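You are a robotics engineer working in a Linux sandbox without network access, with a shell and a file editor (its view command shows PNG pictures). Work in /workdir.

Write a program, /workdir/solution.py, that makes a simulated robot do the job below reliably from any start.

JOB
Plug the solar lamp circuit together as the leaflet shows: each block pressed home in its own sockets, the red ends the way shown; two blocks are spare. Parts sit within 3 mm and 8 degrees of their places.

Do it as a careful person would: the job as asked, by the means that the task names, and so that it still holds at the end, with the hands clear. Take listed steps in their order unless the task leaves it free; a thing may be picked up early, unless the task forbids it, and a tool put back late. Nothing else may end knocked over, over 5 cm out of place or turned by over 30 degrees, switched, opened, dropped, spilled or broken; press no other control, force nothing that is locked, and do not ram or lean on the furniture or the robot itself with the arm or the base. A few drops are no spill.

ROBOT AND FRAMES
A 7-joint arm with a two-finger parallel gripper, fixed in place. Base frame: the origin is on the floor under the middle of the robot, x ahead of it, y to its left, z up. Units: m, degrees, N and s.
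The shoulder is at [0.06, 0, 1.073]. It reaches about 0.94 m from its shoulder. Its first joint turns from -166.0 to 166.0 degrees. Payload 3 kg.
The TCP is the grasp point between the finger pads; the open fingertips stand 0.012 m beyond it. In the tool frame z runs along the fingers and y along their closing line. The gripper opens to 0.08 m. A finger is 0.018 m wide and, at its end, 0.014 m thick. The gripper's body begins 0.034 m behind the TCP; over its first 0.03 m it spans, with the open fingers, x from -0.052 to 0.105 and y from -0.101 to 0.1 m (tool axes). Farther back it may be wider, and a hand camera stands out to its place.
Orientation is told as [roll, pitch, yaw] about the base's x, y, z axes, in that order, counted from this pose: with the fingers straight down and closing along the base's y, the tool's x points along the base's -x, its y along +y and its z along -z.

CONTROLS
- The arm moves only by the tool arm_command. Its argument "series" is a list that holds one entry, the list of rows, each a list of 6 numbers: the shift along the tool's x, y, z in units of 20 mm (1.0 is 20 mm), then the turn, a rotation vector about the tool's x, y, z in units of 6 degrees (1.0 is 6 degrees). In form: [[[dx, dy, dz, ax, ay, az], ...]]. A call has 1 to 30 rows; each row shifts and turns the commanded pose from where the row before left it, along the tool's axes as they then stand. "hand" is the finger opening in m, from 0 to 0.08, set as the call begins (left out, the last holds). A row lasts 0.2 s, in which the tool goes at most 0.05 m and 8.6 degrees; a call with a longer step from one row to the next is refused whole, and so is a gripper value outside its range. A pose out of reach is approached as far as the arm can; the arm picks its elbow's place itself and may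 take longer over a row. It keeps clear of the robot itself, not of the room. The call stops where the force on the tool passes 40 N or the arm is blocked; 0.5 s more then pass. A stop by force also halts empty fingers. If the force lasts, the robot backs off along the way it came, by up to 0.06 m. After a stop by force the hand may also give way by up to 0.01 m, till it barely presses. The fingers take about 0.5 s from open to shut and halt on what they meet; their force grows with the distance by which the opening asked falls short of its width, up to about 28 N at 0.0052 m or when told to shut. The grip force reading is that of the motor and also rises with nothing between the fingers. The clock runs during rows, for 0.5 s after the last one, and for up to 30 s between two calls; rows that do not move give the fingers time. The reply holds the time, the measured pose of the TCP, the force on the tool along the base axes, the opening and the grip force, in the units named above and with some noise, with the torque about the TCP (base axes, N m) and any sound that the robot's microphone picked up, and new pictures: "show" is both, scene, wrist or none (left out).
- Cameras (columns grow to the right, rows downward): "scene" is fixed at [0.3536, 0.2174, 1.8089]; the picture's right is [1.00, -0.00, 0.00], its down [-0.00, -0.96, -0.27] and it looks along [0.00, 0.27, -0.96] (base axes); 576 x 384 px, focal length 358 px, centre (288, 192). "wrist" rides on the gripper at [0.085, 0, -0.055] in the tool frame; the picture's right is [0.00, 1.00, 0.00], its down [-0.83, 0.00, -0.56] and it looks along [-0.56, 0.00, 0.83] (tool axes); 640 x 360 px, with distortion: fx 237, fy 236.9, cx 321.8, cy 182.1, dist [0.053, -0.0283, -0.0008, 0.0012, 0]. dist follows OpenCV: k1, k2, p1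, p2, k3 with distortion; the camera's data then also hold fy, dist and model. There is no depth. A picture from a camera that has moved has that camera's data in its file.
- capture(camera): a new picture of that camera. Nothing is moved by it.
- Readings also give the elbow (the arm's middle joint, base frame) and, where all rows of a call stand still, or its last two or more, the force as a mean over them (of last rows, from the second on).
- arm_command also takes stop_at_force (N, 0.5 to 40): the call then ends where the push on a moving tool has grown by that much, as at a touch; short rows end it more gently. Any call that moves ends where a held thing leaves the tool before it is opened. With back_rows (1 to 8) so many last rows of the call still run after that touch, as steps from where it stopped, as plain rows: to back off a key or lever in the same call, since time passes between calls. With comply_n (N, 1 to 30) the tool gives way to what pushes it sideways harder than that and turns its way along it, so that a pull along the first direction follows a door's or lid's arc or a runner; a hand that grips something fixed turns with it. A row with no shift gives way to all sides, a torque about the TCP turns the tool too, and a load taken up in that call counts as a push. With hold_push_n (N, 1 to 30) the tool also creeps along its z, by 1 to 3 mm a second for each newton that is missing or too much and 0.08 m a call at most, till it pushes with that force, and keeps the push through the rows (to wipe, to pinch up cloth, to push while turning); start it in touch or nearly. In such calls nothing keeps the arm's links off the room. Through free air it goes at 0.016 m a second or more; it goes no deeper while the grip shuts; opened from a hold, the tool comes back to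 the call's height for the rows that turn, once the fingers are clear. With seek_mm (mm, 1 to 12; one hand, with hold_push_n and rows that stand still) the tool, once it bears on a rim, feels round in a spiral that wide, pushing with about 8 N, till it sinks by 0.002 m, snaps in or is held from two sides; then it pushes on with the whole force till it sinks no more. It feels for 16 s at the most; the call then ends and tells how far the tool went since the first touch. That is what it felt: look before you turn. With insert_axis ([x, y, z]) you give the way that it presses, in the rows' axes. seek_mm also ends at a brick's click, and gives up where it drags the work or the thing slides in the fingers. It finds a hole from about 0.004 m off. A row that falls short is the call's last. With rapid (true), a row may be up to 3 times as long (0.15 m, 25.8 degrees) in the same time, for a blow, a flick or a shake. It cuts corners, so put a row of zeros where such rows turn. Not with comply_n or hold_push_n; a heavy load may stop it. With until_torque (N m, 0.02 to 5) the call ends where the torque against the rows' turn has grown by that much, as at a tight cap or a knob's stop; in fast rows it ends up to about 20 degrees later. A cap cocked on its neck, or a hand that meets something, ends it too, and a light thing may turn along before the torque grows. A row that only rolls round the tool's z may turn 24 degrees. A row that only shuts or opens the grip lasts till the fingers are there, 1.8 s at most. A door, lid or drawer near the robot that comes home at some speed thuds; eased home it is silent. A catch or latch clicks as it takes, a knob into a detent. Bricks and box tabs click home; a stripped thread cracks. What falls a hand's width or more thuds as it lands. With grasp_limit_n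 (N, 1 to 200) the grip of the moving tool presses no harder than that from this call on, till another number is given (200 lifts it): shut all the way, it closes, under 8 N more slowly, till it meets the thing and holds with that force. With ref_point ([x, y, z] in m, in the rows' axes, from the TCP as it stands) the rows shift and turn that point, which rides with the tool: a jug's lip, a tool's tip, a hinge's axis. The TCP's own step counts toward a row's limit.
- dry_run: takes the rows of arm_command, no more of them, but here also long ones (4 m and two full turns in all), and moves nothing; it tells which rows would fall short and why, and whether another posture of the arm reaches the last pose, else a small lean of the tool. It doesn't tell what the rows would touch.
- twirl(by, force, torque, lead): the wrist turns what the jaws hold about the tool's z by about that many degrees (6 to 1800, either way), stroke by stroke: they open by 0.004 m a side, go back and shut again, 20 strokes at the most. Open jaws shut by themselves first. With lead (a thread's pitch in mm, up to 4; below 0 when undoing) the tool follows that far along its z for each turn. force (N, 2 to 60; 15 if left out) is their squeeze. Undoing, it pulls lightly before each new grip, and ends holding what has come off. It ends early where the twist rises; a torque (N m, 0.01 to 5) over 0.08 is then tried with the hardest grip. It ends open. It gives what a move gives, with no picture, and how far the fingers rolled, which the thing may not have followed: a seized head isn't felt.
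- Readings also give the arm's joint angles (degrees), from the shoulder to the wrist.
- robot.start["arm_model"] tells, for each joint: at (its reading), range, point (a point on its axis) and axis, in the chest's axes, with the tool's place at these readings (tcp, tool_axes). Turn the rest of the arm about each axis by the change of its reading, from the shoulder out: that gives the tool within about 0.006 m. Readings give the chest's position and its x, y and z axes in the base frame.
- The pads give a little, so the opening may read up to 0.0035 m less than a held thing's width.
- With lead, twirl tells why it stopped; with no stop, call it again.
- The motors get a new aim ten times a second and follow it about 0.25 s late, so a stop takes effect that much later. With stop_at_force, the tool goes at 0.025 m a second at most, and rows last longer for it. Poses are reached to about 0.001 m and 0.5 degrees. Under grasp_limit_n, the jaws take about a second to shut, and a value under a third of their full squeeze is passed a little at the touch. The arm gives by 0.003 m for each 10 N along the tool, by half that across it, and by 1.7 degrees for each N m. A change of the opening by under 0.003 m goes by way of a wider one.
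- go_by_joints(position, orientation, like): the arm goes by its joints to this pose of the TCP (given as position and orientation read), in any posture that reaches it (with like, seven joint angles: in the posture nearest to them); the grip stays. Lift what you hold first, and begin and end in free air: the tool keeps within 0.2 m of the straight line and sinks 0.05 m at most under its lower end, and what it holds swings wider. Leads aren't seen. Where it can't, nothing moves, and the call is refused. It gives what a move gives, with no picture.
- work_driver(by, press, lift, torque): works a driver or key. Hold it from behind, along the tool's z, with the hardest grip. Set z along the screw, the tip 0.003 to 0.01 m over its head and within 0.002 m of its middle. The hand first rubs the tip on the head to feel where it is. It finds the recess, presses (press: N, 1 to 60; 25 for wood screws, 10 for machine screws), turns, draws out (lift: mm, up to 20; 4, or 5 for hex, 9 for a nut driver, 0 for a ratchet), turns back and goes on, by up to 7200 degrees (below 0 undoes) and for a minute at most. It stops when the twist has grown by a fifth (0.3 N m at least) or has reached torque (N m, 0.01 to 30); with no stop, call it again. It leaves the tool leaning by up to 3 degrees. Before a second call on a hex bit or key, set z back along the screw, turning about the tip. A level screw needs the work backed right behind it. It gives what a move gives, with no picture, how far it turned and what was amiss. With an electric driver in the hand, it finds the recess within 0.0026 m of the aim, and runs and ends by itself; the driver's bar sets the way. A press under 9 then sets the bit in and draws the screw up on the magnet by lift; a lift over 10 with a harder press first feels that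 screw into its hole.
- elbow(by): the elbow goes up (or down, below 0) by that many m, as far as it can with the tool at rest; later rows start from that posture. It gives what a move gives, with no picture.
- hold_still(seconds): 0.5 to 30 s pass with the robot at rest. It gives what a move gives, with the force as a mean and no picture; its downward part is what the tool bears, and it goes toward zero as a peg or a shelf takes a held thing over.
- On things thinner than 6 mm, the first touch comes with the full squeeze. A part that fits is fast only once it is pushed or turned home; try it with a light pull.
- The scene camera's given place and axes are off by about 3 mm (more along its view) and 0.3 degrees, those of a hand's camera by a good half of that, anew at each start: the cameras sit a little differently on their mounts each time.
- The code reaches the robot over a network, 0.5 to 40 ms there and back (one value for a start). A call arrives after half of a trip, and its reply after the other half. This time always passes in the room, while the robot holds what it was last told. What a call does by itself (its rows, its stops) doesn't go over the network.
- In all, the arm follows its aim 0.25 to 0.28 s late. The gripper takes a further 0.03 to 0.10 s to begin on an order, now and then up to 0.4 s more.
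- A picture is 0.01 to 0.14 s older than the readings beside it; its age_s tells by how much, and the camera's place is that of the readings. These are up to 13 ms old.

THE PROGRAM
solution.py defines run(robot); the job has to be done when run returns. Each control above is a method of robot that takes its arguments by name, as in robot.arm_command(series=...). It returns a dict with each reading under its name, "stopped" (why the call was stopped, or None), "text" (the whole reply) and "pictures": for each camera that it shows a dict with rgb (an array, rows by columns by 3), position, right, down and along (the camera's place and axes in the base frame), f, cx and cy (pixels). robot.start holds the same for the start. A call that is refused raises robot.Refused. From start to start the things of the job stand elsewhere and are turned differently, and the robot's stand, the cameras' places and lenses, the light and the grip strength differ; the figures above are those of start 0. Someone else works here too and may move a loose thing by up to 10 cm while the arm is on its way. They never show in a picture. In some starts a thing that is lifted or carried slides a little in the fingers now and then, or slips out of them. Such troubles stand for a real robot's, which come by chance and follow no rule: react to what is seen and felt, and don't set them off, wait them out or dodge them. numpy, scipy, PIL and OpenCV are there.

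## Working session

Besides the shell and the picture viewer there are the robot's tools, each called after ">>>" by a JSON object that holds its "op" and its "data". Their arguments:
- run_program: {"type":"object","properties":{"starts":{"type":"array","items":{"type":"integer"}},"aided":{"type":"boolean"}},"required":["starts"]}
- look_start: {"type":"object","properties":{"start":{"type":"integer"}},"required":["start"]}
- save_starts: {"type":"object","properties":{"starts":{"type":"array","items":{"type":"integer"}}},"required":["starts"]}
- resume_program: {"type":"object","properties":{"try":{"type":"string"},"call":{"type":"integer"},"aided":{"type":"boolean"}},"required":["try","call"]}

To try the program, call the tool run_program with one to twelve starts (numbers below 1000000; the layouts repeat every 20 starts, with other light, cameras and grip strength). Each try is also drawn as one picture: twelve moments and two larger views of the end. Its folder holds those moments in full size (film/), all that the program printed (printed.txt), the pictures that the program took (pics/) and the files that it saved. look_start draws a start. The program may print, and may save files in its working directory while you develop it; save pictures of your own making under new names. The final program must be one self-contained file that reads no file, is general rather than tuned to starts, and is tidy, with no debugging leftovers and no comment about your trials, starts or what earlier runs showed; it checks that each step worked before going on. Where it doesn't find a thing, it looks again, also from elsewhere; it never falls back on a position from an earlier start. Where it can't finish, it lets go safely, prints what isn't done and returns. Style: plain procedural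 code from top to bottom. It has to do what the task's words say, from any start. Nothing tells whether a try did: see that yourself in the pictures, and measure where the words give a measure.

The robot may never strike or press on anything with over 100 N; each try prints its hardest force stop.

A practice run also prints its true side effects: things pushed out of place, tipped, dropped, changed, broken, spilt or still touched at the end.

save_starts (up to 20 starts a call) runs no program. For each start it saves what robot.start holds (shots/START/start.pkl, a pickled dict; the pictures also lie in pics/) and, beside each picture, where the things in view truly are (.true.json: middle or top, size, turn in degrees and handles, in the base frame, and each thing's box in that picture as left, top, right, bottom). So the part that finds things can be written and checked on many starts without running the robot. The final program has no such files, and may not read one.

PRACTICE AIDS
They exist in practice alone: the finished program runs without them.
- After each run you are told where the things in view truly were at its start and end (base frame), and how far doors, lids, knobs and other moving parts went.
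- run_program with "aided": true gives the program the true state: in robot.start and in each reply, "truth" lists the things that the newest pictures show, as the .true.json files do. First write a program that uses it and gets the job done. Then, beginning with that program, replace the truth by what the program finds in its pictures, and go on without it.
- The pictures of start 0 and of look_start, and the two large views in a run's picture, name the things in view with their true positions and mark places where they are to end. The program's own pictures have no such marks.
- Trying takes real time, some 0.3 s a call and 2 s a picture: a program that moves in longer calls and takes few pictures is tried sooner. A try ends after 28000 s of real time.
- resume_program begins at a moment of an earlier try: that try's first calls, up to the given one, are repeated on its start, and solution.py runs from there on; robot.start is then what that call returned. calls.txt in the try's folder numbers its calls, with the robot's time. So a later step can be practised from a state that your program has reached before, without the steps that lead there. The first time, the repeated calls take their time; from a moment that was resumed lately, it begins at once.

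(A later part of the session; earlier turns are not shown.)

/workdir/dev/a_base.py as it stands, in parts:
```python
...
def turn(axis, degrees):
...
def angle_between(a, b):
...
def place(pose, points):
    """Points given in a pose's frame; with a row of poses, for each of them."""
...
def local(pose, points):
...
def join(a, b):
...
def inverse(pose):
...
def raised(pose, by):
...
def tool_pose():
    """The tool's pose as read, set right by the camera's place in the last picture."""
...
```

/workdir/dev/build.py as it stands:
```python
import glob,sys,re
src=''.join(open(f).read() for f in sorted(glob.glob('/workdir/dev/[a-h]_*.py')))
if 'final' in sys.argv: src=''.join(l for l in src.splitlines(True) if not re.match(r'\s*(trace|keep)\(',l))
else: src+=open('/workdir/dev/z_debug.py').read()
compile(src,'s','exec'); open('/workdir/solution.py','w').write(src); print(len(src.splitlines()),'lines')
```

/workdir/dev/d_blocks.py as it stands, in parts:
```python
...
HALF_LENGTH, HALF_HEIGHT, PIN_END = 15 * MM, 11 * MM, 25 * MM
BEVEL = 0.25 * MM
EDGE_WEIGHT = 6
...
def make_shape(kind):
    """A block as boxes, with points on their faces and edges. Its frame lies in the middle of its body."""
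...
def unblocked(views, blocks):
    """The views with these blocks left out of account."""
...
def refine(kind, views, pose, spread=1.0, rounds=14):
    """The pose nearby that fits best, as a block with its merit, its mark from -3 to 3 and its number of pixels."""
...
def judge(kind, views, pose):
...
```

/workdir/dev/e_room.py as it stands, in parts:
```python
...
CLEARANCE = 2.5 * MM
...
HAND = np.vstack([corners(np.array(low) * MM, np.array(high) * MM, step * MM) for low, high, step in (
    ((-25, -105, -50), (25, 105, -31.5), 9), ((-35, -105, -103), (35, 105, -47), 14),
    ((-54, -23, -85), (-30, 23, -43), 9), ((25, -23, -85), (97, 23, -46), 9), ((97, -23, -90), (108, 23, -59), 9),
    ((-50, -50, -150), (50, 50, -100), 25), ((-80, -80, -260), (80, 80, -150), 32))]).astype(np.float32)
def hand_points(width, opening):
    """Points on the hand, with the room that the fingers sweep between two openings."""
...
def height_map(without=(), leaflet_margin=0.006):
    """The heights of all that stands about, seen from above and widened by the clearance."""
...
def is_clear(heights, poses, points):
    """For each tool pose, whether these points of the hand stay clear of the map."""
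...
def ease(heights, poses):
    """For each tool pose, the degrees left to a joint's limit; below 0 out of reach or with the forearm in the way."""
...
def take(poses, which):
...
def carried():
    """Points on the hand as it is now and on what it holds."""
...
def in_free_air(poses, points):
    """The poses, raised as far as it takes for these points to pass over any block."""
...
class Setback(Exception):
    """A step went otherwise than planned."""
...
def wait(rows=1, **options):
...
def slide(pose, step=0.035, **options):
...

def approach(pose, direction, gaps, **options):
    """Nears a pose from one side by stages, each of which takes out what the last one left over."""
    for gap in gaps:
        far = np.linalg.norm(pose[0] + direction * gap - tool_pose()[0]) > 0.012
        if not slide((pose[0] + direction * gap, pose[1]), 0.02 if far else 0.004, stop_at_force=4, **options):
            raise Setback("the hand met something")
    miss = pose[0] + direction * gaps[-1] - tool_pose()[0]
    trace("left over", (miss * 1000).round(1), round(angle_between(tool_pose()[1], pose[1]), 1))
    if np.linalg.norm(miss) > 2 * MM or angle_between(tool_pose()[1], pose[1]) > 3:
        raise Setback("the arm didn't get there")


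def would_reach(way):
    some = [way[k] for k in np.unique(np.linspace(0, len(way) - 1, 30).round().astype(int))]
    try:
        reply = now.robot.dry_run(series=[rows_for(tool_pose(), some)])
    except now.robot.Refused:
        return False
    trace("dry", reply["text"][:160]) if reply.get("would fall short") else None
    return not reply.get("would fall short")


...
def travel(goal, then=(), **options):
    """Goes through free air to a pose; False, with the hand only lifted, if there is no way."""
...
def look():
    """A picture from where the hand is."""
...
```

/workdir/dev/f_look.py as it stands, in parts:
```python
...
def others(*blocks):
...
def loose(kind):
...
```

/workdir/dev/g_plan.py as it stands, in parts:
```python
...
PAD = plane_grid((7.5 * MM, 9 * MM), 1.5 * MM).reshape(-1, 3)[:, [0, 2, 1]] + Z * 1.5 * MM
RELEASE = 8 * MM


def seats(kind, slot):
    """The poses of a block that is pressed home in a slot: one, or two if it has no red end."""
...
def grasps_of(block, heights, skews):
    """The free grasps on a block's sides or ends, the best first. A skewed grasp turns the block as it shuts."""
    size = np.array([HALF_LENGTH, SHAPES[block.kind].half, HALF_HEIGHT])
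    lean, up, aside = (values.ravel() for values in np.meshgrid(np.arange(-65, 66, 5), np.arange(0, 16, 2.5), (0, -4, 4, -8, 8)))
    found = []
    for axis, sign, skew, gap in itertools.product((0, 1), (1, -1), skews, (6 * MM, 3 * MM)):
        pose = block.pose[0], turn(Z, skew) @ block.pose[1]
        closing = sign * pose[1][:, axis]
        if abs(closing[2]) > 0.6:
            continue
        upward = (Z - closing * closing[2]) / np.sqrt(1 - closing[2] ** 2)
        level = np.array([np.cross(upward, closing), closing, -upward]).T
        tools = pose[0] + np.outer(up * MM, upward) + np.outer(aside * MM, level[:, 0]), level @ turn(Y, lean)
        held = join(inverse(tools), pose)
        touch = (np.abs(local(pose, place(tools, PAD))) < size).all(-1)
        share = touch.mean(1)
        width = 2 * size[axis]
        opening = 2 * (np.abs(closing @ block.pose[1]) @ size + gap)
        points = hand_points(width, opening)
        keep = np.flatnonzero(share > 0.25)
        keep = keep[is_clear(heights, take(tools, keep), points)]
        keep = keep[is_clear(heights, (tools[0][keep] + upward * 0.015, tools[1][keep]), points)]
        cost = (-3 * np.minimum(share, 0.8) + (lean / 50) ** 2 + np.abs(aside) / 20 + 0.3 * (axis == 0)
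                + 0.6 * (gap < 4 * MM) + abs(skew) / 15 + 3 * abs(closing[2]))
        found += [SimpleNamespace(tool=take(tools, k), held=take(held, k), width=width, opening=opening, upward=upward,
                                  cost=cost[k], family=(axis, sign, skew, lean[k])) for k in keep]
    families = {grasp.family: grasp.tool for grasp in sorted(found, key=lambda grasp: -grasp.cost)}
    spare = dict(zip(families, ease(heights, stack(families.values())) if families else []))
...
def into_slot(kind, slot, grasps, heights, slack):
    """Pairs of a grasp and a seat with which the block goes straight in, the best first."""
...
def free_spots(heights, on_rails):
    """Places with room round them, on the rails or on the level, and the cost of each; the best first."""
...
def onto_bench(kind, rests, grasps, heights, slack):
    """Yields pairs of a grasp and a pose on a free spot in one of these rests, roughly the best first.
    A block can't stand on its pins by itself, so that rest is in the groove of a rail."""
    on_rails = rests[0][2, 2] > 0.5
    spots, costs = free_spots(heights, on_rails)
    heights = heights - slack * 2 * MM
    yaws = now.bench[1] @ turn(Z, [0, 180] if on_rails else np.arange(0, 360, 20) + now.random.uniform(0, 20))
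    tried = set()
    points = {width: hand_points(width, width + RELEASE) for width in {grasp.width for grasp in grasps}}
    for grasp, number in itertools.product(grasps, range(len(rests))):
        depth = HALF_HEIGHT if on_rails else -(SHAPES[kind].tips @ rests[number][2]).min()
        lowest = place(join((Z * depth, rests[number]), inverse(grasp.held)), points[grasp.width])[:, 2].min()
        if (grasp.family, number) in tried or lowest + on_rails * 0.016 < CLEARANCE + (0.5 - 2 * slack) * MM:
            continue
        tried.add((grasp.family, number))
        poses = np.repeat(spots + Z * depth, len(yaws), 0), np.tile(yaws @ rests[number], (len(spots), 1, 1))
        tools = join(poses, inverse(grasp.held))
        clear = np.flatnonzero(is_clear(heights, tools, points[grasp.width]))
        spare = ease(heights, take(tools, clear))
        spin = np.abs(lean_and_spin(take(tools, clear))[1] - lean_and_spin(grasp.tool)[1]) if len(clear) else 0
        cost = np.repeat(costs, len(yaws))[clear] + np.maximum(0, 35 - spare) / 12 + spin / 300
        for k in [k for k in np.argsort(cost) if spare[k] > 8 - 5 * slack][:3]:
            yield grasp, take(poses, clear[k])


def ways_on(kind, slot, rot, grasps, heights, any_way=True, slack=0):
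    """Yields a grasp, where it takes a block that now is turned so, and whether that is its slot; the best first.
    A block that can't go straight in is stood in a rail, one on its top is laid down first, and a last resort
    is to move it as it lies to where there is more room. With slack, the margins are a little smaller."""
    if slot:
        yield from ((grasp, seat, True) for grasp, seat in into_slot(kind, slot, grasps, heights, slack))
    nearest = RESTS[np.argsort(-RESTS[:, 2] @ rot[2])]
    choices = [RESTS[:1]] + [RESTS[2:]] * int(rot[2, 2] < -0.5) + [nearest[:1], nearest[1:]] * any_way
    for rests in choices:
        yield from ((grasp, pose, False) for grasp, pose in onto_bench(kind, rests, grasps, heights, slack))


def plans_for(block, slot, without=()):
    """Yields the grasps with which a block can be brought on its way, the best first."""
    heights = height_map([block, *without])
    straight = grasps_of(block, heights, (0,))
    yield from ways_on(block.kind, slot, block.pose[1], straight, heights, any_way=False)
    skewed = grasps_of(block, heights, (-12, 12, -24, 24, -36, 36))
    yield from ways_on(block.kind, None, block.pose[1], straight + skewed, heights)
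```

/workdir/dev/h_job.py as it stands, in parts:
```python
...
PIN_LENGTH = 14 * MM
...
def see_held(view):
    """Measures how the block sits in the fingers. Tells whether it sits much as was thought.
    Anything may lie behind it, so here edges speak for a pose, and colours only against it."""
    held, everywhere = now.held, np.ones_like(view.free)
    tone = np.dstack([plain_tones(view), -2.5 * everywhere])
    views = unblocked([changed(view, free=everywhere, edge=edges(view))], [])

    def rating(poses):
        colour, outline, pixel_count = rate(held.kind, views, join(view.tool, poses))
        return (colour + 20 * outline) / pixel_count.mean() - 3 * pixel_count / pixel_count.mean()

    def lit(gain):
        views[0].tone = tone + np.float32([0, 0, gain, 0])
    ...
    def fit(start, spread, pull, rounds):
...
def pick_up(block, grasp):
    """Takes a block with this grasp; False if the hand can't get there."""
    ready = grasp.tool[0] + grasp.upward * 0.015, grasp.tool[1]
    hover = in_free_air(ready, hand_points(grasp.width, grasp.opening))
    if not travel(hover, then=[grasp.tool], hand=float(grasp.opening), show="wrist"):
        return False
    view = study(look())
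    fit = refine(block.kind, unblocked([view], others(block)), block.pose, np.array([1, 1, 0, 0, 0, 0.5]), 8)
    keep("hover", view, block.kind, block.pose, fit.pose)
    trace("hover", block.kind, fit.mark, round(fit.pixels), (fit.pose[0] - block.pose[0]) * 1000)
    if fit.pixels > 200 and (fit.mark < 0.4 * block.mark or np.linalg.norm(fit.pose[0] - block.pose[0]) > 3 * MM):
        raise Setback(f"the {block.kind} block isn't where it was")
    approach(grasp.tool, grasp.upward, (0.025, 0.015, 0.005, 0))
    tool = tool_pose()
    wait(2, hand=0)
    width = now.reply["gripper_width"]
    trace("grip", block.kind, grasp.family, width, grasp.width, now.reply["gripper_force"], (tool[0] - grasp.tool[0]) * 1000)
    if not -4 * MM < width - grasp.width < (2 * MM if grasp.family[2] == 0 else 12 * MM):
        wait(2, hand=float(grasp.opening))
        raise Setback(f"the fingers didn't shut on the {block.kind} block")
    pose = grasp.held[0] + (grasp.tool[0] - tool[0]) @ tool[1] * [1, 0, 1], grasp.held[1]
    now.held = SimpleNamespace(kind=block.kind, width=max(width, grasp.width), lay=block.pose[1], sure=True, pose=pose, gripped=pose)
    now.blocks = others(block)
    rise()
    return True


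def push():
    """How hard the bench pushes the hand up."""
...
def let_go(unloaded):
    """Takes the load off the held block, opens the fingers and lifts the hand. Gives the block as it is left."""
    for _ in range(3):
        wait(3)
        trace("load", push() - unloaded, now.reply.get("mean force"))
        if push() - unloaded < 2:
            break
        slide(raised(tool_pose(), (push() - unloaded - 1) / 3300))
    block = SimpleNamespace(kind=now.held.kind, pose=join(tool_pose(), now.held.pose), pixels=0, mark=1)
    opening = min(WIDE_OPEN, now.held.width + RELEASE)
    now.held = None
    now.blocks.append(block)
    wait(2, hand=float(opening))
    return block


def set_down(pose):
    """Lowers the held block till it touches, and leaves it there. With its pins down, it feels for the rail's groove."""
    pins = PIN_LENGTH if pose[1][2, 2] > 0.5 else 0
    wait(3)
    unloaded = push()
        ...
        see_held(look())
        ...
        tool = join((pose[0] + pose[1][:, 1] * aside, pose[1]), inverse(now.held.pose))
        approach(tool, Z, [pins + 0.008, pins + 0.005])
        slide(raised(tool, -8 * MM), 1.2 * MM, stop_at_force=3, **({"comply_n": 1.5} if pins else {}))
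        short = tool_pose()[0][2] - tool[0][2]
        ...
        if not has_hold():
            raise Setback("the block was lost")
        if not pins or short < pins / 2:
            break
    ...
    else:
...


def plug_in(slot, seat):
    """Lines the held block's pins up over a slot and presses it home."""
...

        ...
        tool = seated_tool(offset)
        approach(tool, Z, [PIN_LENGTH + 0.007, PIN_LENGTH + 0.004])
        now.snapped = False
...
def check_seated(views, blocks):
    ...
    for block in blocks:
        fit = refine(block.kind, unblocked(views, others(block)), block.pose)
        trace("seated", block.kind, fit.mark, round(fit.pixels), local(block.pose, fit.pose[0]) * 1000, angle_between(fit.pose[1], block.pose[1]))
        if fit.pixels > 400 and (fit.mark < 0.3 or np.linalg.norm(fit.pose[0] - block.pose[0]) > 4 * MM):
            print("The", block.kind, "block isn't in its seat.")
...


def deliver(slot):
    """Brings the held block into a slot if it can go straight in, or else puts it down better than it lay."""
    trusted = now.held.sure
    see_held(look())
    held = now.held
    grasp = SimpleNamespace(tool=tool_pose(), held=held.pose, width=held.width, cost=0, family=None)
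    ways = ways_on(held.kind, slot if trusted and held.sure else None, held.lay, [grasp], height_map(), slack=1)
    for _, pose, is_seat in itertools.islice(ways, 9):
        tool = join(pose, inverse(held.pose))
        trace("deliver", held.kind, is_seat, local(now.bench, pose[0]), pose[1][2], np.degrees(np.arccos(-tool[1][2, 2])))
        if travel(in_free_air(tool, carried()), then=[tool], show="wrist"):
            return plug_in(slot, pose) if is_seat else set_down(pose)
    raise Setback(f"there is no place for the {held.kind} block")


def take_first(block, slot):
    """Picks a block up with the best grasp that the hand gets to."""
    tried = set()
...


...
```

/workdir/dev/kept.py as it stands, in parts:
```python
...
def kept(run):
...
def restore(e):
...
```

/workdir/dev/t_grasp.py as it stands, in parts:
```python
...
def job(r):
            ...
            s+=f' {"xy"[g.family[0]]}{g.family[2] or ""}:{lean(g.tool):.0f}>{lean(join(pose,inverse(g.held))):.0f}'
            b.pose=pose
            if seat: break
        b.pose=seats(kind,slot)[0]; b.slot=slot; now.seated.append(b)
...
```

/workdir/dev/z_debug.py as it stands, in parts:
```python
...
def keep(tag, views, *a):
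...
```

```bash
cd /workdir/dev; python3 - <<'E'
s=open('h_job.py').read()
s=s.replace('''        return (colour + 20 * outline) / pixel_count.mean() - 3 * pixel_count / pixel_count.mean()
''','''        return colour / pixel_count - 3 + 0.35 * outline / np.sqrt(pixel_count[0])
''')
open('h_job.py','w').write(s)
E
cd /workdir; cat > /tmp/a.py <<'E'
exec(open('/workdir/dev/kept.py').read())
D=[]; prev=None
for e in kept('012_start0'):
    if e[0]=='hover': first=None
    if e[0]=='held':
        a=pickle.loads(e[4]); first=first or a[1]; D.append((e,first))
for BEVEL in (.25e-3,.45e-3,.65e-3):
    SHAPES={k:make_shape(k) for k in KINDS}; out=[]
    trace=lambda *a: out.append([a[1]!='link',a[2],*a[3],a[4],a[6],*a[7],a[8]])
    for e,first in D[::2]:
        (v,),_=restore(e); now.held.gripped=now.held.pose=first; see_held(v)
    o=np.array(out,float)
    for k in (0,1): print(BEVEL,k,(o[:,0]==k).sum(),o[o[:,0]==k,1:].mean(0).round(1),o[o[:,0]==k,1:].std(0).round(1))
E
python3 /tmp/a.py; cat > /tmp/b.py <<'E'
exec(open('/workdir/dev/kept.py').read())
e=[e for e in kept('012_start0') if e[0]=='hover' and e[1]==315][0]; restore(e)
b=loose('diode')[0]; H=height_map([b]); G=grasps_of(b,H,(0,))
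from collections import Counter
print(sorted(Counter((g.family[0],g.family[1],int(g.family[3])) for g in G).items()))
for g in G:
    if g.family[0]==0 and abs(g.family[3])in(30,35,55,60):
        T=join((Z*HALF_HEIGHT,np.eye(3)),inverse(g.held)); P=place(T,hand_points(.03,.038))
        print(g.family,(T[0]*1000).round(),np.degrees(np.arccos(-T[1][2,2])).round(),(P[:,2].min()*1000).round(1),(P[:-len(HAND),2].min()*1000).round(1))
E
python3 /tmp/b.py | sed 's/np.int64//' | sort -u | head -40
```

```text
0.00025 0 13 [ 0.6 -1.1  0.   0.4  0.5  0.1 -2.1  0.   1.3 -0.7] [0.1 0.4 0.  0.7 1.3 0.  0.5 0.1 1.1 1. ]
0.00025 1 8 [-0.1 -1.4  0.5  0.8  1.2  0.  -5.3  1.1  4.3  0.8] [0.1 0.6 0.1 0.2 0.4 0.1 1.1 0.1 1.2 4.7]
0.00045 0 13 [ 0.6 -0.4  0.  -0.  -0.3  0.  -0.4  0.1  0.   0.2] [0.1 0.4 0.1 0.6 1.1 0.  0.7 0.1 1.1 2.4]
0.00045 1 8 [-0.2 -0.8  0.6  0.4  1.2  0.1 -4.8  1.2  4.5  5.2] [0.1 0.7 0.1 0.3 0.2 0.  0.8 0.1 0.4 0.6]
0.00065 0 13 [ 0.4  0.2  0.1 -0.2  0.5  0.1  1.7  0.2 -0.8  6.6] [0.1 0.7 0.1 0.3 1.4 0.1 1.9 0.2 2.8 8.6]
0.00065 1 8 [-0.4 -0.7  0.4  0.4  1.4  0.2 -4.4  1.3  4.4  6.7] [0.1 0.7 0.3 0.3 0.2 0.  1.1 0.1 1.7 3.9]
(0, -1, 0, (30)) [  0. -10.  11.] 60.0 -53.0 -2.8
(0, -1, 0, (30)) [  0. -10.  15.] 60.0 -49.0 1.2
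(0, -1, 0, (30)) [  0. -10.  19.] 60.0 -45.0 5.2
(0, -1, 0, (30)) [  0. -12.  11.] 60.0 -53.0 -2.8
(0, -1, 0, (30)) [  0. -12.  15.] 60.0 -49.0 1.2
(0, -1, 0, (30)) [  0. -12.  19.] 60.0 -45.0 5.2
(0, -1, 0, (30)) [ -0. -10.   3.] 60.0 -61.0 -10.8
(0, -1, 0, (30)) [ -0. -10.   7.] 60.0 -57.0 -6.8
(0, -1, 0, (30)) [ -0. -12.   7.] 60.0 -57.0 -6.8
(0, -1, 0, (35)) [  0. -10.   3.] 55.0 -51.6 -11.3
(0, -1, 0, (35)) [  0. -10.   7.] 55.0 -47.6 -7.3
(0, -1, 0, (35)) [  0. -10.  11.] 55.0 -43.6 -3.3
(0, -1, 0, (35)) [  0. -10.  15.] 55.0 -39.6 0.7
(0, -1, 0, (35)) [  0. -10.  19.] 55.0 -35.6 4.7
(0, -1, 0, (35)) [  0. -12.   7.] 55.0 -47.6 -7.3
(0, -1, 0, (35)) [  0. -12.  11.] 55.0 -43.6 -3.3
(0, -1, 0, (35)) [  0. -12.  15.] 55.0 -39.6 0.7
(0, -1, 0, (35)) [  0. -12.  19.] 55.0 -35.6 4.7
(0, 1, 0, (30)) [  0. -10.  11.] 120.0 -188.3 -16.1
(0, 1, 0, (30)) [  0. -10.  15.] 120.0 -184.3 -12.1
(0, 1, 0, (30)) [  0. -10.  19.] 120.0 -180.3 -8.1
(0, 1, 0, (30)) [  0. -12.  11.] 120.0 -188.3 -16.1
(0, 1, 0, (30)) [  0. -12.  15.] 120.0 -184.3 -12.1
(0, 1, 0, (30)) [ -0. -10.   7.] 120.0 -192.3 -20.1
(0, 1, 0, (30)) [ -0. -12.   3.] 120.0 -196.3 -24.1
(0, 1, 0, (30)) [ -0. -12.   7.] 120.0 -192.3 -20.1
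(0, 1, 0, (35)) [ -0. -10.   7.] 125.0 -207.7 -22.2
(0, 1, 0, (35)) [ -0. -10.  11.] 125.0 -203.7 -18.2
(0, 1, 0, (35)) [ -0. -10.  15.] 125.0 -199.7 -14.2
(0, 1, 0, (35)) [ -0. -10.  19.] 125.0 -195.7 -10.2
(0, 1, 0, (35)) [ -0. -12.   3.] 125.0 -211.7 -26.2
(0, 1, 0, (35)) [ -0. -12.   7.] 125.0 -207.7 -22.2
(0, 1, 0, (35)) [ -0. -12.  11.] 125.0 -203.7 -18.2
(0, 1, 0, (35)) [ -0. -12.  15.] 125.0 -199.7 -14.2
[((0, -1, -5), 34), ((0, -1, 0), 30), ((0, -1, 5), 34), ((0, -1, 10), 34), ((0, -1, 15), 32), ((0, -1, 20), 22), ((0, -1, 25), 18), ((0, -1, 30), 17), ((0, -1, 35), 17), ((0, -1, 40), 16), ((0, -1, 45), 15), ((0, -1, 50), 15), ((0, 1, -15), 14), ((0, 1, -10), 34), ((0, 1, -5), 34), ((0, 1, 0), 30), ((0, 1, 5), 34), ((0, 1, 10), 34), ((0, 1, 15), 32), ((0, 1, 20), 22), ((0, 1, 25), 18), ((0, 1, 30), 12), ((0, 1, 35), 12), ((0, 1, 40), 13), ((0, 1, 45), 7)]
```

```bash
cd /workdir; sed -i 's/^BEVEL = 0.25 \* MM/BEVEL = 0.5 * MM/' dev/d_blocks.py; sed -i 's/-2.5 \* everywhere/-4.5 * everywhere/' dev/h_job.py; sed -i 's/(.25e-3,.45e-3,.65e-3)/(.5e-3,)/' /tmp/a.py; python3 /tmp/a.py; cat > /tmp/b.py <<'E'
exec(open('/workdir/dev/kept.py').read())
e=[e for e in kept('012_start0') if e[0]=='hover' and e[1]==315][0]; restore(e)
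b=loose('diode')[0]; H=height_map([b]); G=grasps_of(b,H,(0,))
spots,costs=free_spots(H,True); print(len(spots))
for g in G:
    T=join((Z*HALF_HEIGHT,np.eye(3)),inverse(g.held)); pts=hand_points(.03,.038); P=place(T,pts)
    if P[:,2].min()>-.016:
        yaws=now.bench[1]@turn(Z,[0,180]); poses=np.repeat(spots+Z*HALF_HEIGHT,2,0),np.tile(yaws,(len(spots),1,1)); tools=join(poses,inverse(g.held))
        c=is_clear(H,tools,pts)
        print(g.family,(T[0]*1000).round(),(P[:,2].min()*1000).round(1),(P[:-len(HAND),2].min()*1000).round(1),c.sum(),is_clear(H,tools,HAND).sum(),ease(H,take(tools,c)).round())
E
python3 /tmp/b.py | sed 's/np.int64//' | sort -u | head -40
```

```text
0.0005 0 13 [ 0.6 -0.2  0.  -0.2 -0.7  0.   0.   0.1 -0.3 -0.2] [0.1 0.4 0.  0.7 1.1 0.  0.6 0.1 1.1 1.4]
0.0005 1 8 [ 0.2 -0.4  0.4  0.1  0.8  0.1 -2.7  1.   2.1 -6.4] [0.  0.4 0.1 0.2 0.6 0.1 1.2 0.1 0.7 3.8]
(0, -1, 0, (50)) [ -0. -10.  15.] -12.1 0.0 0 13 []
(0, -1, 0, (50)) [ -0. -10.  19.] -8.1 4.0 12 13 [-1.  7. -1. -1. -1. -1. 10. 23. 25. 27. 29. -1.]
(0, -1, 0, (50)) [ -0. -12.  15.] -12.1 0.0 0 13 []
(0, -1, 0, (50)) [ -0. -12.  19.] -8.1 4.0 12 13 [-1.  7. -1. -1. -1. -1.  9. 23. 25. 26. 28. -1.]
30
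```

```bash
cd /workdir/dev; python3 - <<'E'
s=open('g_plan.py').read()
s=s.replace('RELEASE = 8 * MM\n','RELEASE = 8 * MM\n# A block is let go this far above its rest in a rail, with its pins well in the groove.\nRAIL_GAP = 4 * MM\n')
s=s.replace('np.arange(0, 16, 2.5), (0, -4, 4, -8, 8))','np.arange(0, 16, 2.5), (0, -4, 4, -7, 7, -10, 10))')
s=s.replace('share > 0.25','share > 0.2')
s=s.replace('''        depth = HALF_HEIGHT if on_rails else -(SHAPES[kind].tips @ rests[number][2]).min()
        lowest = place(join((Z * depth, rests[number]), inverse(grasp.held)), points[grasp.width])[:, 2].min()
        if (grasp.family, number) in tried or lowest + on_rails * 0.016 < CLEARANCE + (0.5 - 2 * slack) * MM:
            continue
''','''        if (grasp.family, number) in tried:
            continue
        depth = HALF_HEIGHT + RAIL_GAP if on_rails else -(SHAPES[kind].tips @ rests[number][2]).min()
        room = place(join((Z * depth, rests[number]), inverse(grasp.held)), points[grasp.width])[:, 2]
        room[-len(HAND):] += on_rails * 0.016
        if room.min() < CLEARANCE + (0.5 - 2 * slack) * MM:
            continue
''')
a=s.index('def ways_on')
s=s[:a]+'''def ways_on(kind, slot, rot, grasps, heights, any_way=True, slack=0):
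    """Yields a grasp, where it takes a block that now is turned so, and whether that is its slot; the best first.
    A block that can't go straight in is stood in a rail, one on its top is laid down first, and a last resort
    is to move it as it lies to where there is more room. With slack, the margins are a little smaller."""
    if slot:
        yield from ((grasp, seat, True) for grasp, seat in into_slot(kind, slot, grasps, heights, slack))
    nearest = RESTS[np.argsort(-RESTS[:, 2] @ rot[2])]
    lying = nearest[nearest[:, 2, 2] < 0.5]
    choices = [RESTS[:1]] + [RESTS[2:]] * int(rot[2, 2] < -0.5) + [lying[:1], lying[1:]] * any_way
    for rests in choices:
        yield from ((grasp, pose, False) for grasp, pose in onto_bench(kind, rests, grasps, heights, slack))


def plans_for(block, slot, without=()):
    """Yields the grasps with which a block can be brought on its way, the best first."""
    heights = height_map([block, *without])
    for skews in ((0,), (-12, 12), (-24, 24), (-36, 36)):
        yield from ways_on(block.kind, slot, block.pose[1], grasps_of(block, heights, skews), heights)


def leads_on(kind, slot, pose, heights):
    """Whether a block that is put down so can be brought nearer to its slot with the next grasp."""
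    block = SimpleNamespace(kind=kind, pose=pose)
    return pose[1][2, 2] > 0.5 or any(ways_on(kind, slot, pose[1], grasps_of(block, heights, (0,)), heights, any_way=False))
'''
open('g_plan.py','w').write(s)

s=open('h_job.py').read()
s=s.replace('''    pins = PIN_LENGTH if pose[1][2, 2] > 0.5 else 0
''','''    pins = PIN_LENGTH - RAIL_GAP if pose[1][2, 2] > 0.5 else 0
''')
s=s.replace('''slide(raised(tool, -8 * MM), 1.2 * MM, stop_at_force=3, **({"comply_n": 1.5} if pins else {}))''','''slide(raised(tool, 0 if pins else -8 * MM), 1.2 * MM, stop_at_force=3)''')
s=s.replace("short < pins / 2:","short < 3 * MM:")
a=s.index('def deliver'); b=s.index('def take_first')
s=s[:a]+'''def deliver(slot):
    """Brings the held block into a slot if it can go straight in, or else puts it down better than it lay."""
    trusted = now.held.sure
    see_held(look())
    held, heights = now.held, height_map()
    grasp = SimpleNamespace(tool=tool_pose(), held=held.pose, width=held.width, cost=0, family=None)
    ways = list(itertools.islice(ways_on(held.kind, slot if trusted and held.sure else None, held.lay, [grasp], heights, slack=1), 12))
    promising = (way for way in ways if leads_on(held.kind, slot, way[1], heights))
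    for _, pose, is_seat in itertools.chain(promising, ways):
        tool = join(pose, inverse(held.pose))
        trace("deliver", held.kind, is_seat, local(now.bench, pose[0]), pose[1][2], np.degrees(np.arccos(-tool[1][2, 2])))
        if travel(in_free_air(tool, carried()), then=[tool], show="wrist"):
            return plug_in(slot, pose) if is_seat else set_down(pose)
    raise Setback(f"there is no place for the {held.kind} block")


'''+s[b:]
a=s.index('    for _ in range(3):\n        wait(3)'); b=s.index('    block = SimpleNamespace(kind=now.held.kind')
s=s[:a]+'''    wait(3)
    trace("load", push() - unloaded, now.reply.get("mean force"))
    if push() - unloaded > 3:
        slide(raised(tool_pose(), (push() - unloaded - 1) / 3300))
'''+s[b:]
s=s.replace('''        fit = refine(block.kind, unblocked(views, others(block)), block.pose)
''','''        fit = judge(block.kind, unblocked(views, others(block)), block.pose)
''')
s=s.replace('''if fit.pixels > 400 and (fit.mark < 0.3 or np.linalg.norm(fit.pose[0] - block.pose[0]) > 4 * MM):''','''if fit.pixels > 400 and fit.mark < 0.3:''')
s=s.replace(''', local(block.pose, fit.pose[0]) * 1000, angle_between(fit.pose[1], block.pose[1]))''',''')
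        keep("seated", views, block)''')
open('h_job.py','w').write(s)

s=open('g_plan.py').read()
s=s.replace('for k in np.argsort(cost) if spare[k] > 8 - 5 * slack][:3]','for k in np.argsort(cost) if spare[k] > 8 - 5 * slack][:3 if on_rails else 24:1 if on_rails else 3]')
open('g_plan.py','w').write(s)

s=open('e_room.py').read()
a=s.index('def approach'); b=s.index('def would_reach')
s=s[:a]+'''def approach(pose, direction, gaps, within=3 * MM, **options):
    """Nears a pose from one side by stages, each of which takes out what the last one left over."""
    for number, gap in enumerate([*gaps, gaps[-1], gaps[-1]]):
        goal = pose[0] + direction * gap, pose[1]
        miss = np.linalg.norm(goal[0] - tool_pose()[0])
        if number >= len(gaps) and miss < within:
            break
        if not slide(goal, 0.02 if miss > 0.012 else 0.003, stop_at_force=4, **options):
            raise Setback("the hand met something")
    trace("left over", ((goal[0] - tool_pose()[0]) * 1000).round(1), round(angle_between(tool_pose()[1], pose[1]), 1), number - len(gaps))
    if np.linalg.norm(goal[0] - tool_pose()[0]) > 3 * MM or angle_between(tool_pose()[1], pose[1]) > 3:
        raise Setback("the arm didn't get there")


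'''+s[b:]
open('e_room.py','w').write(s)
s=open('h_job.py').read()
s=s.replace('(0.025, 0.015, 0.005, 0))','(0.02, 0.008, 0), 1.2 * MM)')
s=s.replace('[pins + 0.008, pins + 0.005])','[pins + 0.007, pins + 0.004], MM)')
s=s.replace('[PIN_LENGTH + 0.007, PIN_LENGTH + 0.004])','[PIN_LENGTH + 0.006, PIN_LENGTH + 0.003], 0.9 * MM)')
open('h_job.py','w').write(s)
s=open('t_grasp.py').read()
s=s.replace("            s+=f' {","""            if not seat and pose[1][2,2]<.5:
                H=height_map([b]); rest=others(b); keepb=now.blocks; now.blocks=rest
                W=list(itertools.islice(ways_on(kind,slot,b.pose[1],[g],H,slack=1),12)); w=next((w for w in W if leads_on(kind,slot,w[1],H)),None); now.blocks=keepb
                if w: pose=w[1]
                else: s+=' nolead'
            s+=f' {""").replace("            b.pose=pose\n","            s+='S' if seat else 'R' if pose[1][2,2]>.5 else ''; b.pose=raised(pose,-RAIL_GAP) if pose[1][2,2]>.5 else pose\n")
open('t_grasp.py','w').write(s)
E
cd /workdir; time python3 dev/t_grasp.py all 2>&1 | tail -30
```

```text
start0 28s 
start1 34s link(90) y24:30>30 y:20>70R y:0>0S | diod(86) NONE
start2 25s link(90) x:25>65R y:0>0S | link(90) NONE | lamp(90) x:30>30 x:20>70R y:0>0S
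start3 27s link(90) x:50>40R y:0>0S | link(90) x:5>5 x:30>60R y:0>0S
start4 33s link(90) x-12:15>15 x:30>60R y:0>0S | diod(90) NONE | lamp(176) y:35>52 y:25>65R y:0>0S | resi(90) y:10>10 y:45>45S
start5 29s diod(90) NONE | sola(90) x36:30>30 x:25>65R y:0>0S | resi(90) x:10>10 x:25>65R y:0>0S
start6 24s link(180) y:40>50 y:55>35S | fuse(69) NONE
start7 23s 
start8 26s link(106) x12:50>24 y:40>50 y:55>35S
start9 28s link(180) x:20>20 y:35>55 y:40>50S
start10 24s resi(90) NONE
start11 32s link(90) x:5>5 x:30>60R y:10>10S | sola(180) y:0>0 y:35>55 y:20>70R y:0>0S
start12 28s link(90) NONE | link(142) x:30>8 y:40>50 y:50>40R y:0>0S | capa(90) x:0>0 x:50>40R y:0>0S
start13 21s sola(90) x24:0>0 x:25>65R y:0>0S | resi(90) NONE
start14 26s lamp(90) x:35>35 x:25>65R y:0>0S
start15 26s link(167) x-12:15>3 y:35>55 y:30>60S
start16 31s link(180) y:5>5 y:60>30 y:55>35S | sola(180) y:10>10 y:55>35 y:65>25S
start17 25s lamp(103) y:5>18 y:25>65R y:0>0S
start19 25s link(90) y:25>25 y:55>35S | capa(96) x:23>7 x:50>40R y:0>0S
start18 27s link(90) x36:10>10 x:20>70R y:0>0S
real	5m20.249s
user	9m6.548s
sys	1m15.041s
```

```bash
cd /workdir; python3 dev/build.py; cat > dev/lg.sh <<'E'
#!/bin/bash
# usage: lg.sh run [from] [to]
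grep -v "sighted\|\] panel\|stopped stopped in row .*changed by\|left over\|\] load" /workdir/runs/$1/log.txt | awk -F'[][ ]' -v a=${2:-0} -v b=${3:-99999} '$2>=a && $2<=b' | sed 's/np.int64//; s/  */ /g' | cut -c1-150
E
chmod +x dev/lg.sh
```

```text
1591 lines
```

>>> {"op": "run_program", "data": {"starts": [7,3]}}

```text
start 7: the program ran to its end; ended at 903 s after 498 calls; force stops 0; side effects: none; picture: runs/014_start7/film.png
truly, at the start (base frame, m): solar block middle [0.4, 0.72, 0.778], turned 145.0 degrees; diode block middle [0.301, 0.411, 0.78], turned 98.0 degrees; capacitor block middle [0.202, 0.549, 0.782], turned 96.0 degrees; fuse block middle [0.504, 0.438, 0.78], turned 116.0 degrees; resistor block middle [0.243, 0.694, 0.78], turned 92.0 degrees; lamp block middle [0.444, 0.277, 0.783], turned 74.0 degrees; link block middle [0.293, 0.478, 0.777], turned 34.0 degrees; link block middle [0.408, 0.336, 0.777], turned 10.0 degrees; link block middle [0.253, 0.816, 0.777], turned 94.0 degrees; link block middle [0.233, 0.484, 0.777], turned -91.0 degrees; link block middle [0.116, 0.625, 0.777], turned 144.0 degrees; link block middle [0.54, 0.247, 0.777], turned 145.0 degrees; spare resistor block middle [0.554, 0.28, 0.782], turned -45.0 degrees; circuit work board middle [0.35, 0.562, 0.762], turned -45.0 degrees; socket panel middle [0.368, 0.58, 0.77], turned -45.0 degrees
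truly, at the end (base frame, m): solar block middle [0.325, 0.664, 0.786], turned 45.0 degrees; diode block middle [0.367, 0.665, 0.788], turned 135.0 degrees; capacitor block middle [0.367, 0.622, 0.791], turned 46.0 degrees; fuse block middle [0.41, 0.622, 0.788], turned 135.0 degrees; resistor block middle [0.243, 0.694, 0.78], turned 92.0 degrees; lamp block middle [0.431, 0.403, 0.785], turned 135.0 degrees; link block middle [0.368, 0.495, 0.785], turned 135.0 degrees; link block middle [0.325, 0.537, 0.785], turned 135.0 degrees; link block middle [0.452, 0.58, 0.785], turned 135.0 degrees; link block middle [0.283, 0.579, 0.785], turned -45.0 degrees; link block middle [0.325, 0.58, 0.785], turned 45.0 degrees; link block middle [0.282, 0.622, 0.785], turned -135.0 degrees; spare resistor block middle [0.554, 0.28, 0.782], turned -45.0 degrees; circuit work board middle [0.35, 0.562, 0.762], turned -45.0 degrees; socket panel middle [0.367, 0.58, 0.77], turned -45.0 degrees
Setback: the panel has moved
Setback: the panel has moved
Setback: the panel has moved
Setback: the panel has moved
Setback: the panel has moved
Setback: the panel has moved
Setback: the panel has moved
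Setback: the panel has moved
Setback: the panel has moved
Setback: the panel has moved
Setback: the panel has moved
Not done: the lamp block at (90, -30) mm on the panel.
Not done: the resistor block at (90, 30) mm on the panel.

start 3: the program ran to its end; ended at 1018 s after 542 calls; force stops 0; side effects: none; picture: runs/014_start3/film.png
truly, at the start (base frame, m): solar block middle [0.206, 0.486, 0.778], turned 71.0 degrees; diode block middle [0.289, 0.345, 0.78], turned 139.0 degrees; capacitor block middle [0.105, 0.571, 0.782], turned -153.0 degrees; fuse block middle [0.494, 0.216, 0.78], turned -154.0 degrees; resistor block middle [0.211, 0.663, 0.78], turned 23.0 degrees; lamp block middle [0.723, 0.313, 0.783], turned -10.0 degrees; link block middle [0.029, 0.718, 0.757], turned 89.0 degrees; link block middle [0.521, 0.375, 0.777], turned -100.0 degrees; link block middle [0.064, 0.721, 0.757], turned 146.0 degrees; link block middle [0.482, 0.342, 0.777], turned 172.0 degrees; link block middle [0.025, 0.617, 0.777], turned -128.0 degrees; link block middle [0.591, 0.221, 0.777], turned -67.0 degrees
truly, at the end (base frame, m): solar block middle [0.359, 0.558, 0.786], turned 45.0 degrees; diode block middle [0.402, 0.558, 0.788], turned 135.0 degrees; capacitor block middle [0.402, 0.516, 0.791], turned 45.0 degrees; fuse block middle [0.444, 0.516, 0.788], turned 135.0 degrees; resistor block middle [0.211, 0.663, 0.78], turned 23.0 degrees; lamp block middle [0.48, 0.285, 0.785], turned 135.0 degrees; link block middle [0.359, 0.473, 0.785], turned 45.0 degrees; link block middle [0.401, 0.388, 0.785], turned -46.0 degrees; link block middle [0.486, 0.473, 0.785], turned 135.0 degrees; link block middle [0.317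, 0.473, 0.785], turned 135.0 degrees; link block middle [0.317, 0.516, 0.785], turned -135.0 degrees; link block middle [0.359, 0.431, 0.785], turned 135.0 degrees; spare resistor block middle [0.59, 0.174, 0.782], turned -45.0 degrees; circuit work board middle [0.385, 0.456, 0.762], turned -45.0 degrees; socket panel middle [0.402, 0.473, 0.77], turned -45.0 degrees; circuit leaflet middle [0.592, 0.672, 0.883], turned -40.0 degrees
Setback: the link block doesn't go into the rail
Setback: the lamp block has slid in the fingers
Setback: the panel has moved
Setback: the panel has moved
Setback: the panel has moved
Setback: the panel has moved
Setback: the panel has moved
Setback: the panel has moved
Setback: the panel has moved
Setback: the panel has moved
Setback: the panel has moved
Setback: the panel has moved
Not done: the lamp block at (90, -30) mm on the panel.
Not done: the resistor block at (90, 30) mm on the panel.
```

```bash
cd /workdir; for r in 014_start7 014_start3; do echo $r; dev/lg.sh $r | grep "pressed\|seated\|set down\|SETB\|HEARD\|dry\|route\|END" | awk '{ $1="";$2=""; printf "%s;", $0 }' | sed 's/False/F/g; s/True/T/g' | cut -c1-2600; echo; done; grep "\] panel" runs/014_start7/log.txt | tail -12 | cut -c1-80
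```

```text
014_start7
  pressed link -0.054 T [-3.8, -0.7, 5.2] [-0.507 0.088 0.045];  seated link 2.0 1929;  pressed link 13.5 F [-1.4, -1.0, 2.2] [ -0.3 -1. -13.5];  pressed link 13.5 F [-0.5, -0.9, 1.6] [ 0.5 -0.6 -13.6];  pressed link 1.0 T [0.8, -4.1, 1.4] [ 0.1 0.3 -1. ];  seated link 2.0 1926;  pressed link -0.209 T [-0.5, -0.2, 1.0] [-0.185 0.21 0.207];  seated link 2.0 1943;  pressed link 12.1 F [-0.8, -0.1, 0.7] [ -0.7 -0.9 -12.1];  pressed link 12.7 F [1.7, -1.5, 1.2] [ -0.9 0.8 -12.7];  pressed link 13.9 F [0.1, -0.6, 1.1] [ -1.8 -0.3 -13.8];  pressed link 12.1 F [0.3, -0.6, 1.1] [ -0.7 -1.1 -12.1];  pressed link 14.3 F [-1.0, -0.3, 0.9] [ -1.9 -0.6 -14.2];  pressed link 0.313 T [-0.6, 0.6, 0.6] [-0.644 0.016 -0.23 ];  seated link 1.8 2933;  pressed link -0.416 T [0.4, 0.9, 5.6] [-0.553 -0.131 0.402];  seated link 1.7 1964;  pressed link 0.07 T [1.0, -3.2, 6.1] [ 0.519 0.121 -0.278];  seated link 1.9 2363;  set down 0.0 [-0.8 0.8 -0.5] 0.212;  pressed diode 11.3 F [-1.0, -1.0, -0.2] [ -0.4 0.5 -11.3];  pressed diode 13.6 F [-0.6, -0.5, 1.4] [ 0.3 -0. -13.6];  pressed diode 15.3 F [-0.5, 0.0, 0.8] [ -0.7 -0.6 -15.3];  pressed diode 13.5 F [-0.5, -0.4, 0.8] [ 0.3 -0.5 -13.5];  pressed diode 0.374 T [0.4, 0.5, 0.6] [ 0.1 -1.1 -0.4];  seated diode 2.6 2423;  pressed solar 12.5 F [0.0, -1.2, -0.2] [ 2.6 -0.4 -12.2];  pressed solar 1.3 T [2.7, -2.1, 1.0] [ 0.5 0.1 -1.3];  seated solar 2.8 2465;  pressed fuse 0.481 T [-0.6, -1.1, 0.5] [ 0.547 0.382 -0.583];  seated fuse 2.5 2453;  pressed capacitor 1.3 T [-2.6, -1.4, 0.7] [ 0.1 -0.3 -1.3];  seated capacitor 2.1 2449;  SETBACK the panel has moved;  SETBACK the panel has moved;  SETBACK the panel has moved;  SETBACK the panel has moved;  SETBACK the panel has moved;  SETBACK the panel has moved;  SETBACK the panel has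 moved;  SETBACK the panel has moved;  SETBACK the panel has moved;  SETBACK the panel has moved;  SETBACK the panel has moved;  set down 0.0 [0.4 0.5 0.1] 0.52;  END cpu 128 left 2;

014_start3
  pressed link 0.02 T [-0.1, -0.6, 0.5] [-0.144 0.036 -0.023];  seated link 1.9 2015;  pressed link -0.091 T [0.7, -0.7, 0.4] [-0.792 0.213 0.083];  seated link 1.9 2019;  pressed link 0.214 T [-0.1, -0.2, 1.5] [ 0.043 0.42 -0.213];  seated link 2.0 1999;  pressed link -0.1 T [-0.6, -1.7, 1.1] [-0.57 0.063 0.076];  seated link 1.6 1982;  set down 0.0 [-0.4 0.5 8.2] 0.169;  set down 0.002 [-0. -0.1 10. ] 0.454;  set down -0.002 [-0.7 -1.1 9.9] 0.167;  set down 0.004 [ 0. -0.8 9.9] 0.264;  set down -0.004 [-0.6 -0.5 9.8] 0.567;  SETBACK the link block doesn't go into the rail;  set down 0.0 [ 0.5 0.7 -0.7] 0.166;  pressed link 0.057 T [0.4, -0.3, 1.2] [-0.168 -0.389 -0.061];  seated link 1.5 1990;  set down 0.0 [ 0.3 0.2 -0.2] 0.304;  set down 0.0 [-0.1 0.2 8.3] 0.24;  set down 0.002 [0.9 0.8 9.7] 0.406;  set down -0.002 [-0.9 -0.5 -1. ] 0.148;  pressed link 9.1 F [2.2, -1.4, 0.1] [-0.9 -0.3 -9.1];  pressed harder link -1.8 T [1.6, -4.1, 6.1];  seated link 2.1 2023;  pressed diode 0.181 T [-1.1, -0.5, 1.0] [-0.076 0.18 -0.181];  seated diode 2.6 2514;  pressed solar -0.24 T [-0.1, -1.5, 0.8] [-0.049 -0.237 0.239];  seated solar 2.0 2359;  pressed fuse 0.152 T [1.4, 1.4, 0.1] [ 0.526 -0.404 -0.161];  seated fuse 2.5 2420;  pressed capacitor 12.4 F [0.3, -0.5, 0.7] [ -0.7 0.3 -12.4];  pressed capacitor 3.0 F [-3.2, 1.0, 0.8] [ 0.1 0.4 -3. ];  pressed harder capacitor 2.5 T [0.3, 0.0, 0.0];  seated capacitor 2.1 2470;  SETBACK the lamp block has slid in the fingers;  SETBACK the panel has moved;  SETBACK the panel has moved;  SETBACK the panel has moved;  SETBACK the panel has moved;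  SETBACK the panel has moved;  SETBACK the panel has moved;  SETBACK the panel has moved;  SETBACK the panel has moved;  SETBACK the panel has moved;  SETBACK the panel has moved;  set down 0.0 [ 0. -0.7 -1.2] 0.476;  END cpu 143 left 2;

[392 743s] panel 14 0.092 [-0.391 -0.094 -0.1   -0.318]
[411 779s] panel 7 0.077 [-0.103  0.234  0.165  0.399]
[418 788s] panel 7 0.061 [ 0.4 -0.1 -1.2 -0.1]
[425 798s] panel 7 0.058 [-0.014 -0.047  0.835 -0.023]
[432 807s] panel 7 0.069 [-0.244  0.161 -0.822  0.18 ]
[439 816s] panel 7 0.043 [ 0.152 -0.262 -0.133 -0.091]
[446 825s] panel 7 0.062 [ 0.076  0.092 -0.231  0.271]
[453 834s] panel 7 0.067 [-0.171 -0.009  0.798 -0.214]
[460 843s] panel 7 0.061 [-0.  -0.1 -1.  -0. ]
[467 853s] panel 7 0.072 [ 0.109  0.155  0.991 -0.042]
[474 863s] panel 7 0.078 [-0.207  0.033  0.013  0.084]
[480 873s] panel 7 0.063 [-0.013 -0.273 -0.574 -0.058]
```

```bash
cd /workdir; ls; wc -l dev/*.py; ls runs | tail -20
```

```text
dev
dev_old
pics
runs
shots
solution.py
start0
truths.txt
   175 dev/a_base.py
   161 dev/b_cam.py
    34 dev/base.py
     5 dev/build.py
   151 dev/c_scene.py
    16 dev/cam.py
    72 dev/collect.py
    52 dev/core0.py
   211 dev/d_blocks.py
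   187 dev/e_room.py
    34 dev/env.py
   222 dev/f_look.py
   136 dev/g_plan.py
   315 dev/h_job.py
    13 dev/kept.py
    27 dev/lay.py
    14 dev/mont.py
    13 dev/t_bad.py
    37 dev/t_blk.py
    17 dev/t_cand.py
    46 dev/t_col.py
    47 dev/t_col2.py
    27 dev/t_grasp.py
    10 dev/t_held.py
    16 dev/t_panel.py
    16 dev/t_plan.py
    12 dev/t_scene.py
    13 dev/t_top.py
    33 dev/z_debug.py
  2112 total
008_start4
008_start9
009_start0
009_start10
009_start12
009_start13
009_start14
009_start15
009_start16
009_start17
009_start18
009_start19
009_start7
009_start8
010_start0
011_start0
012_start0
013_start0
014_start3
014_start7
```

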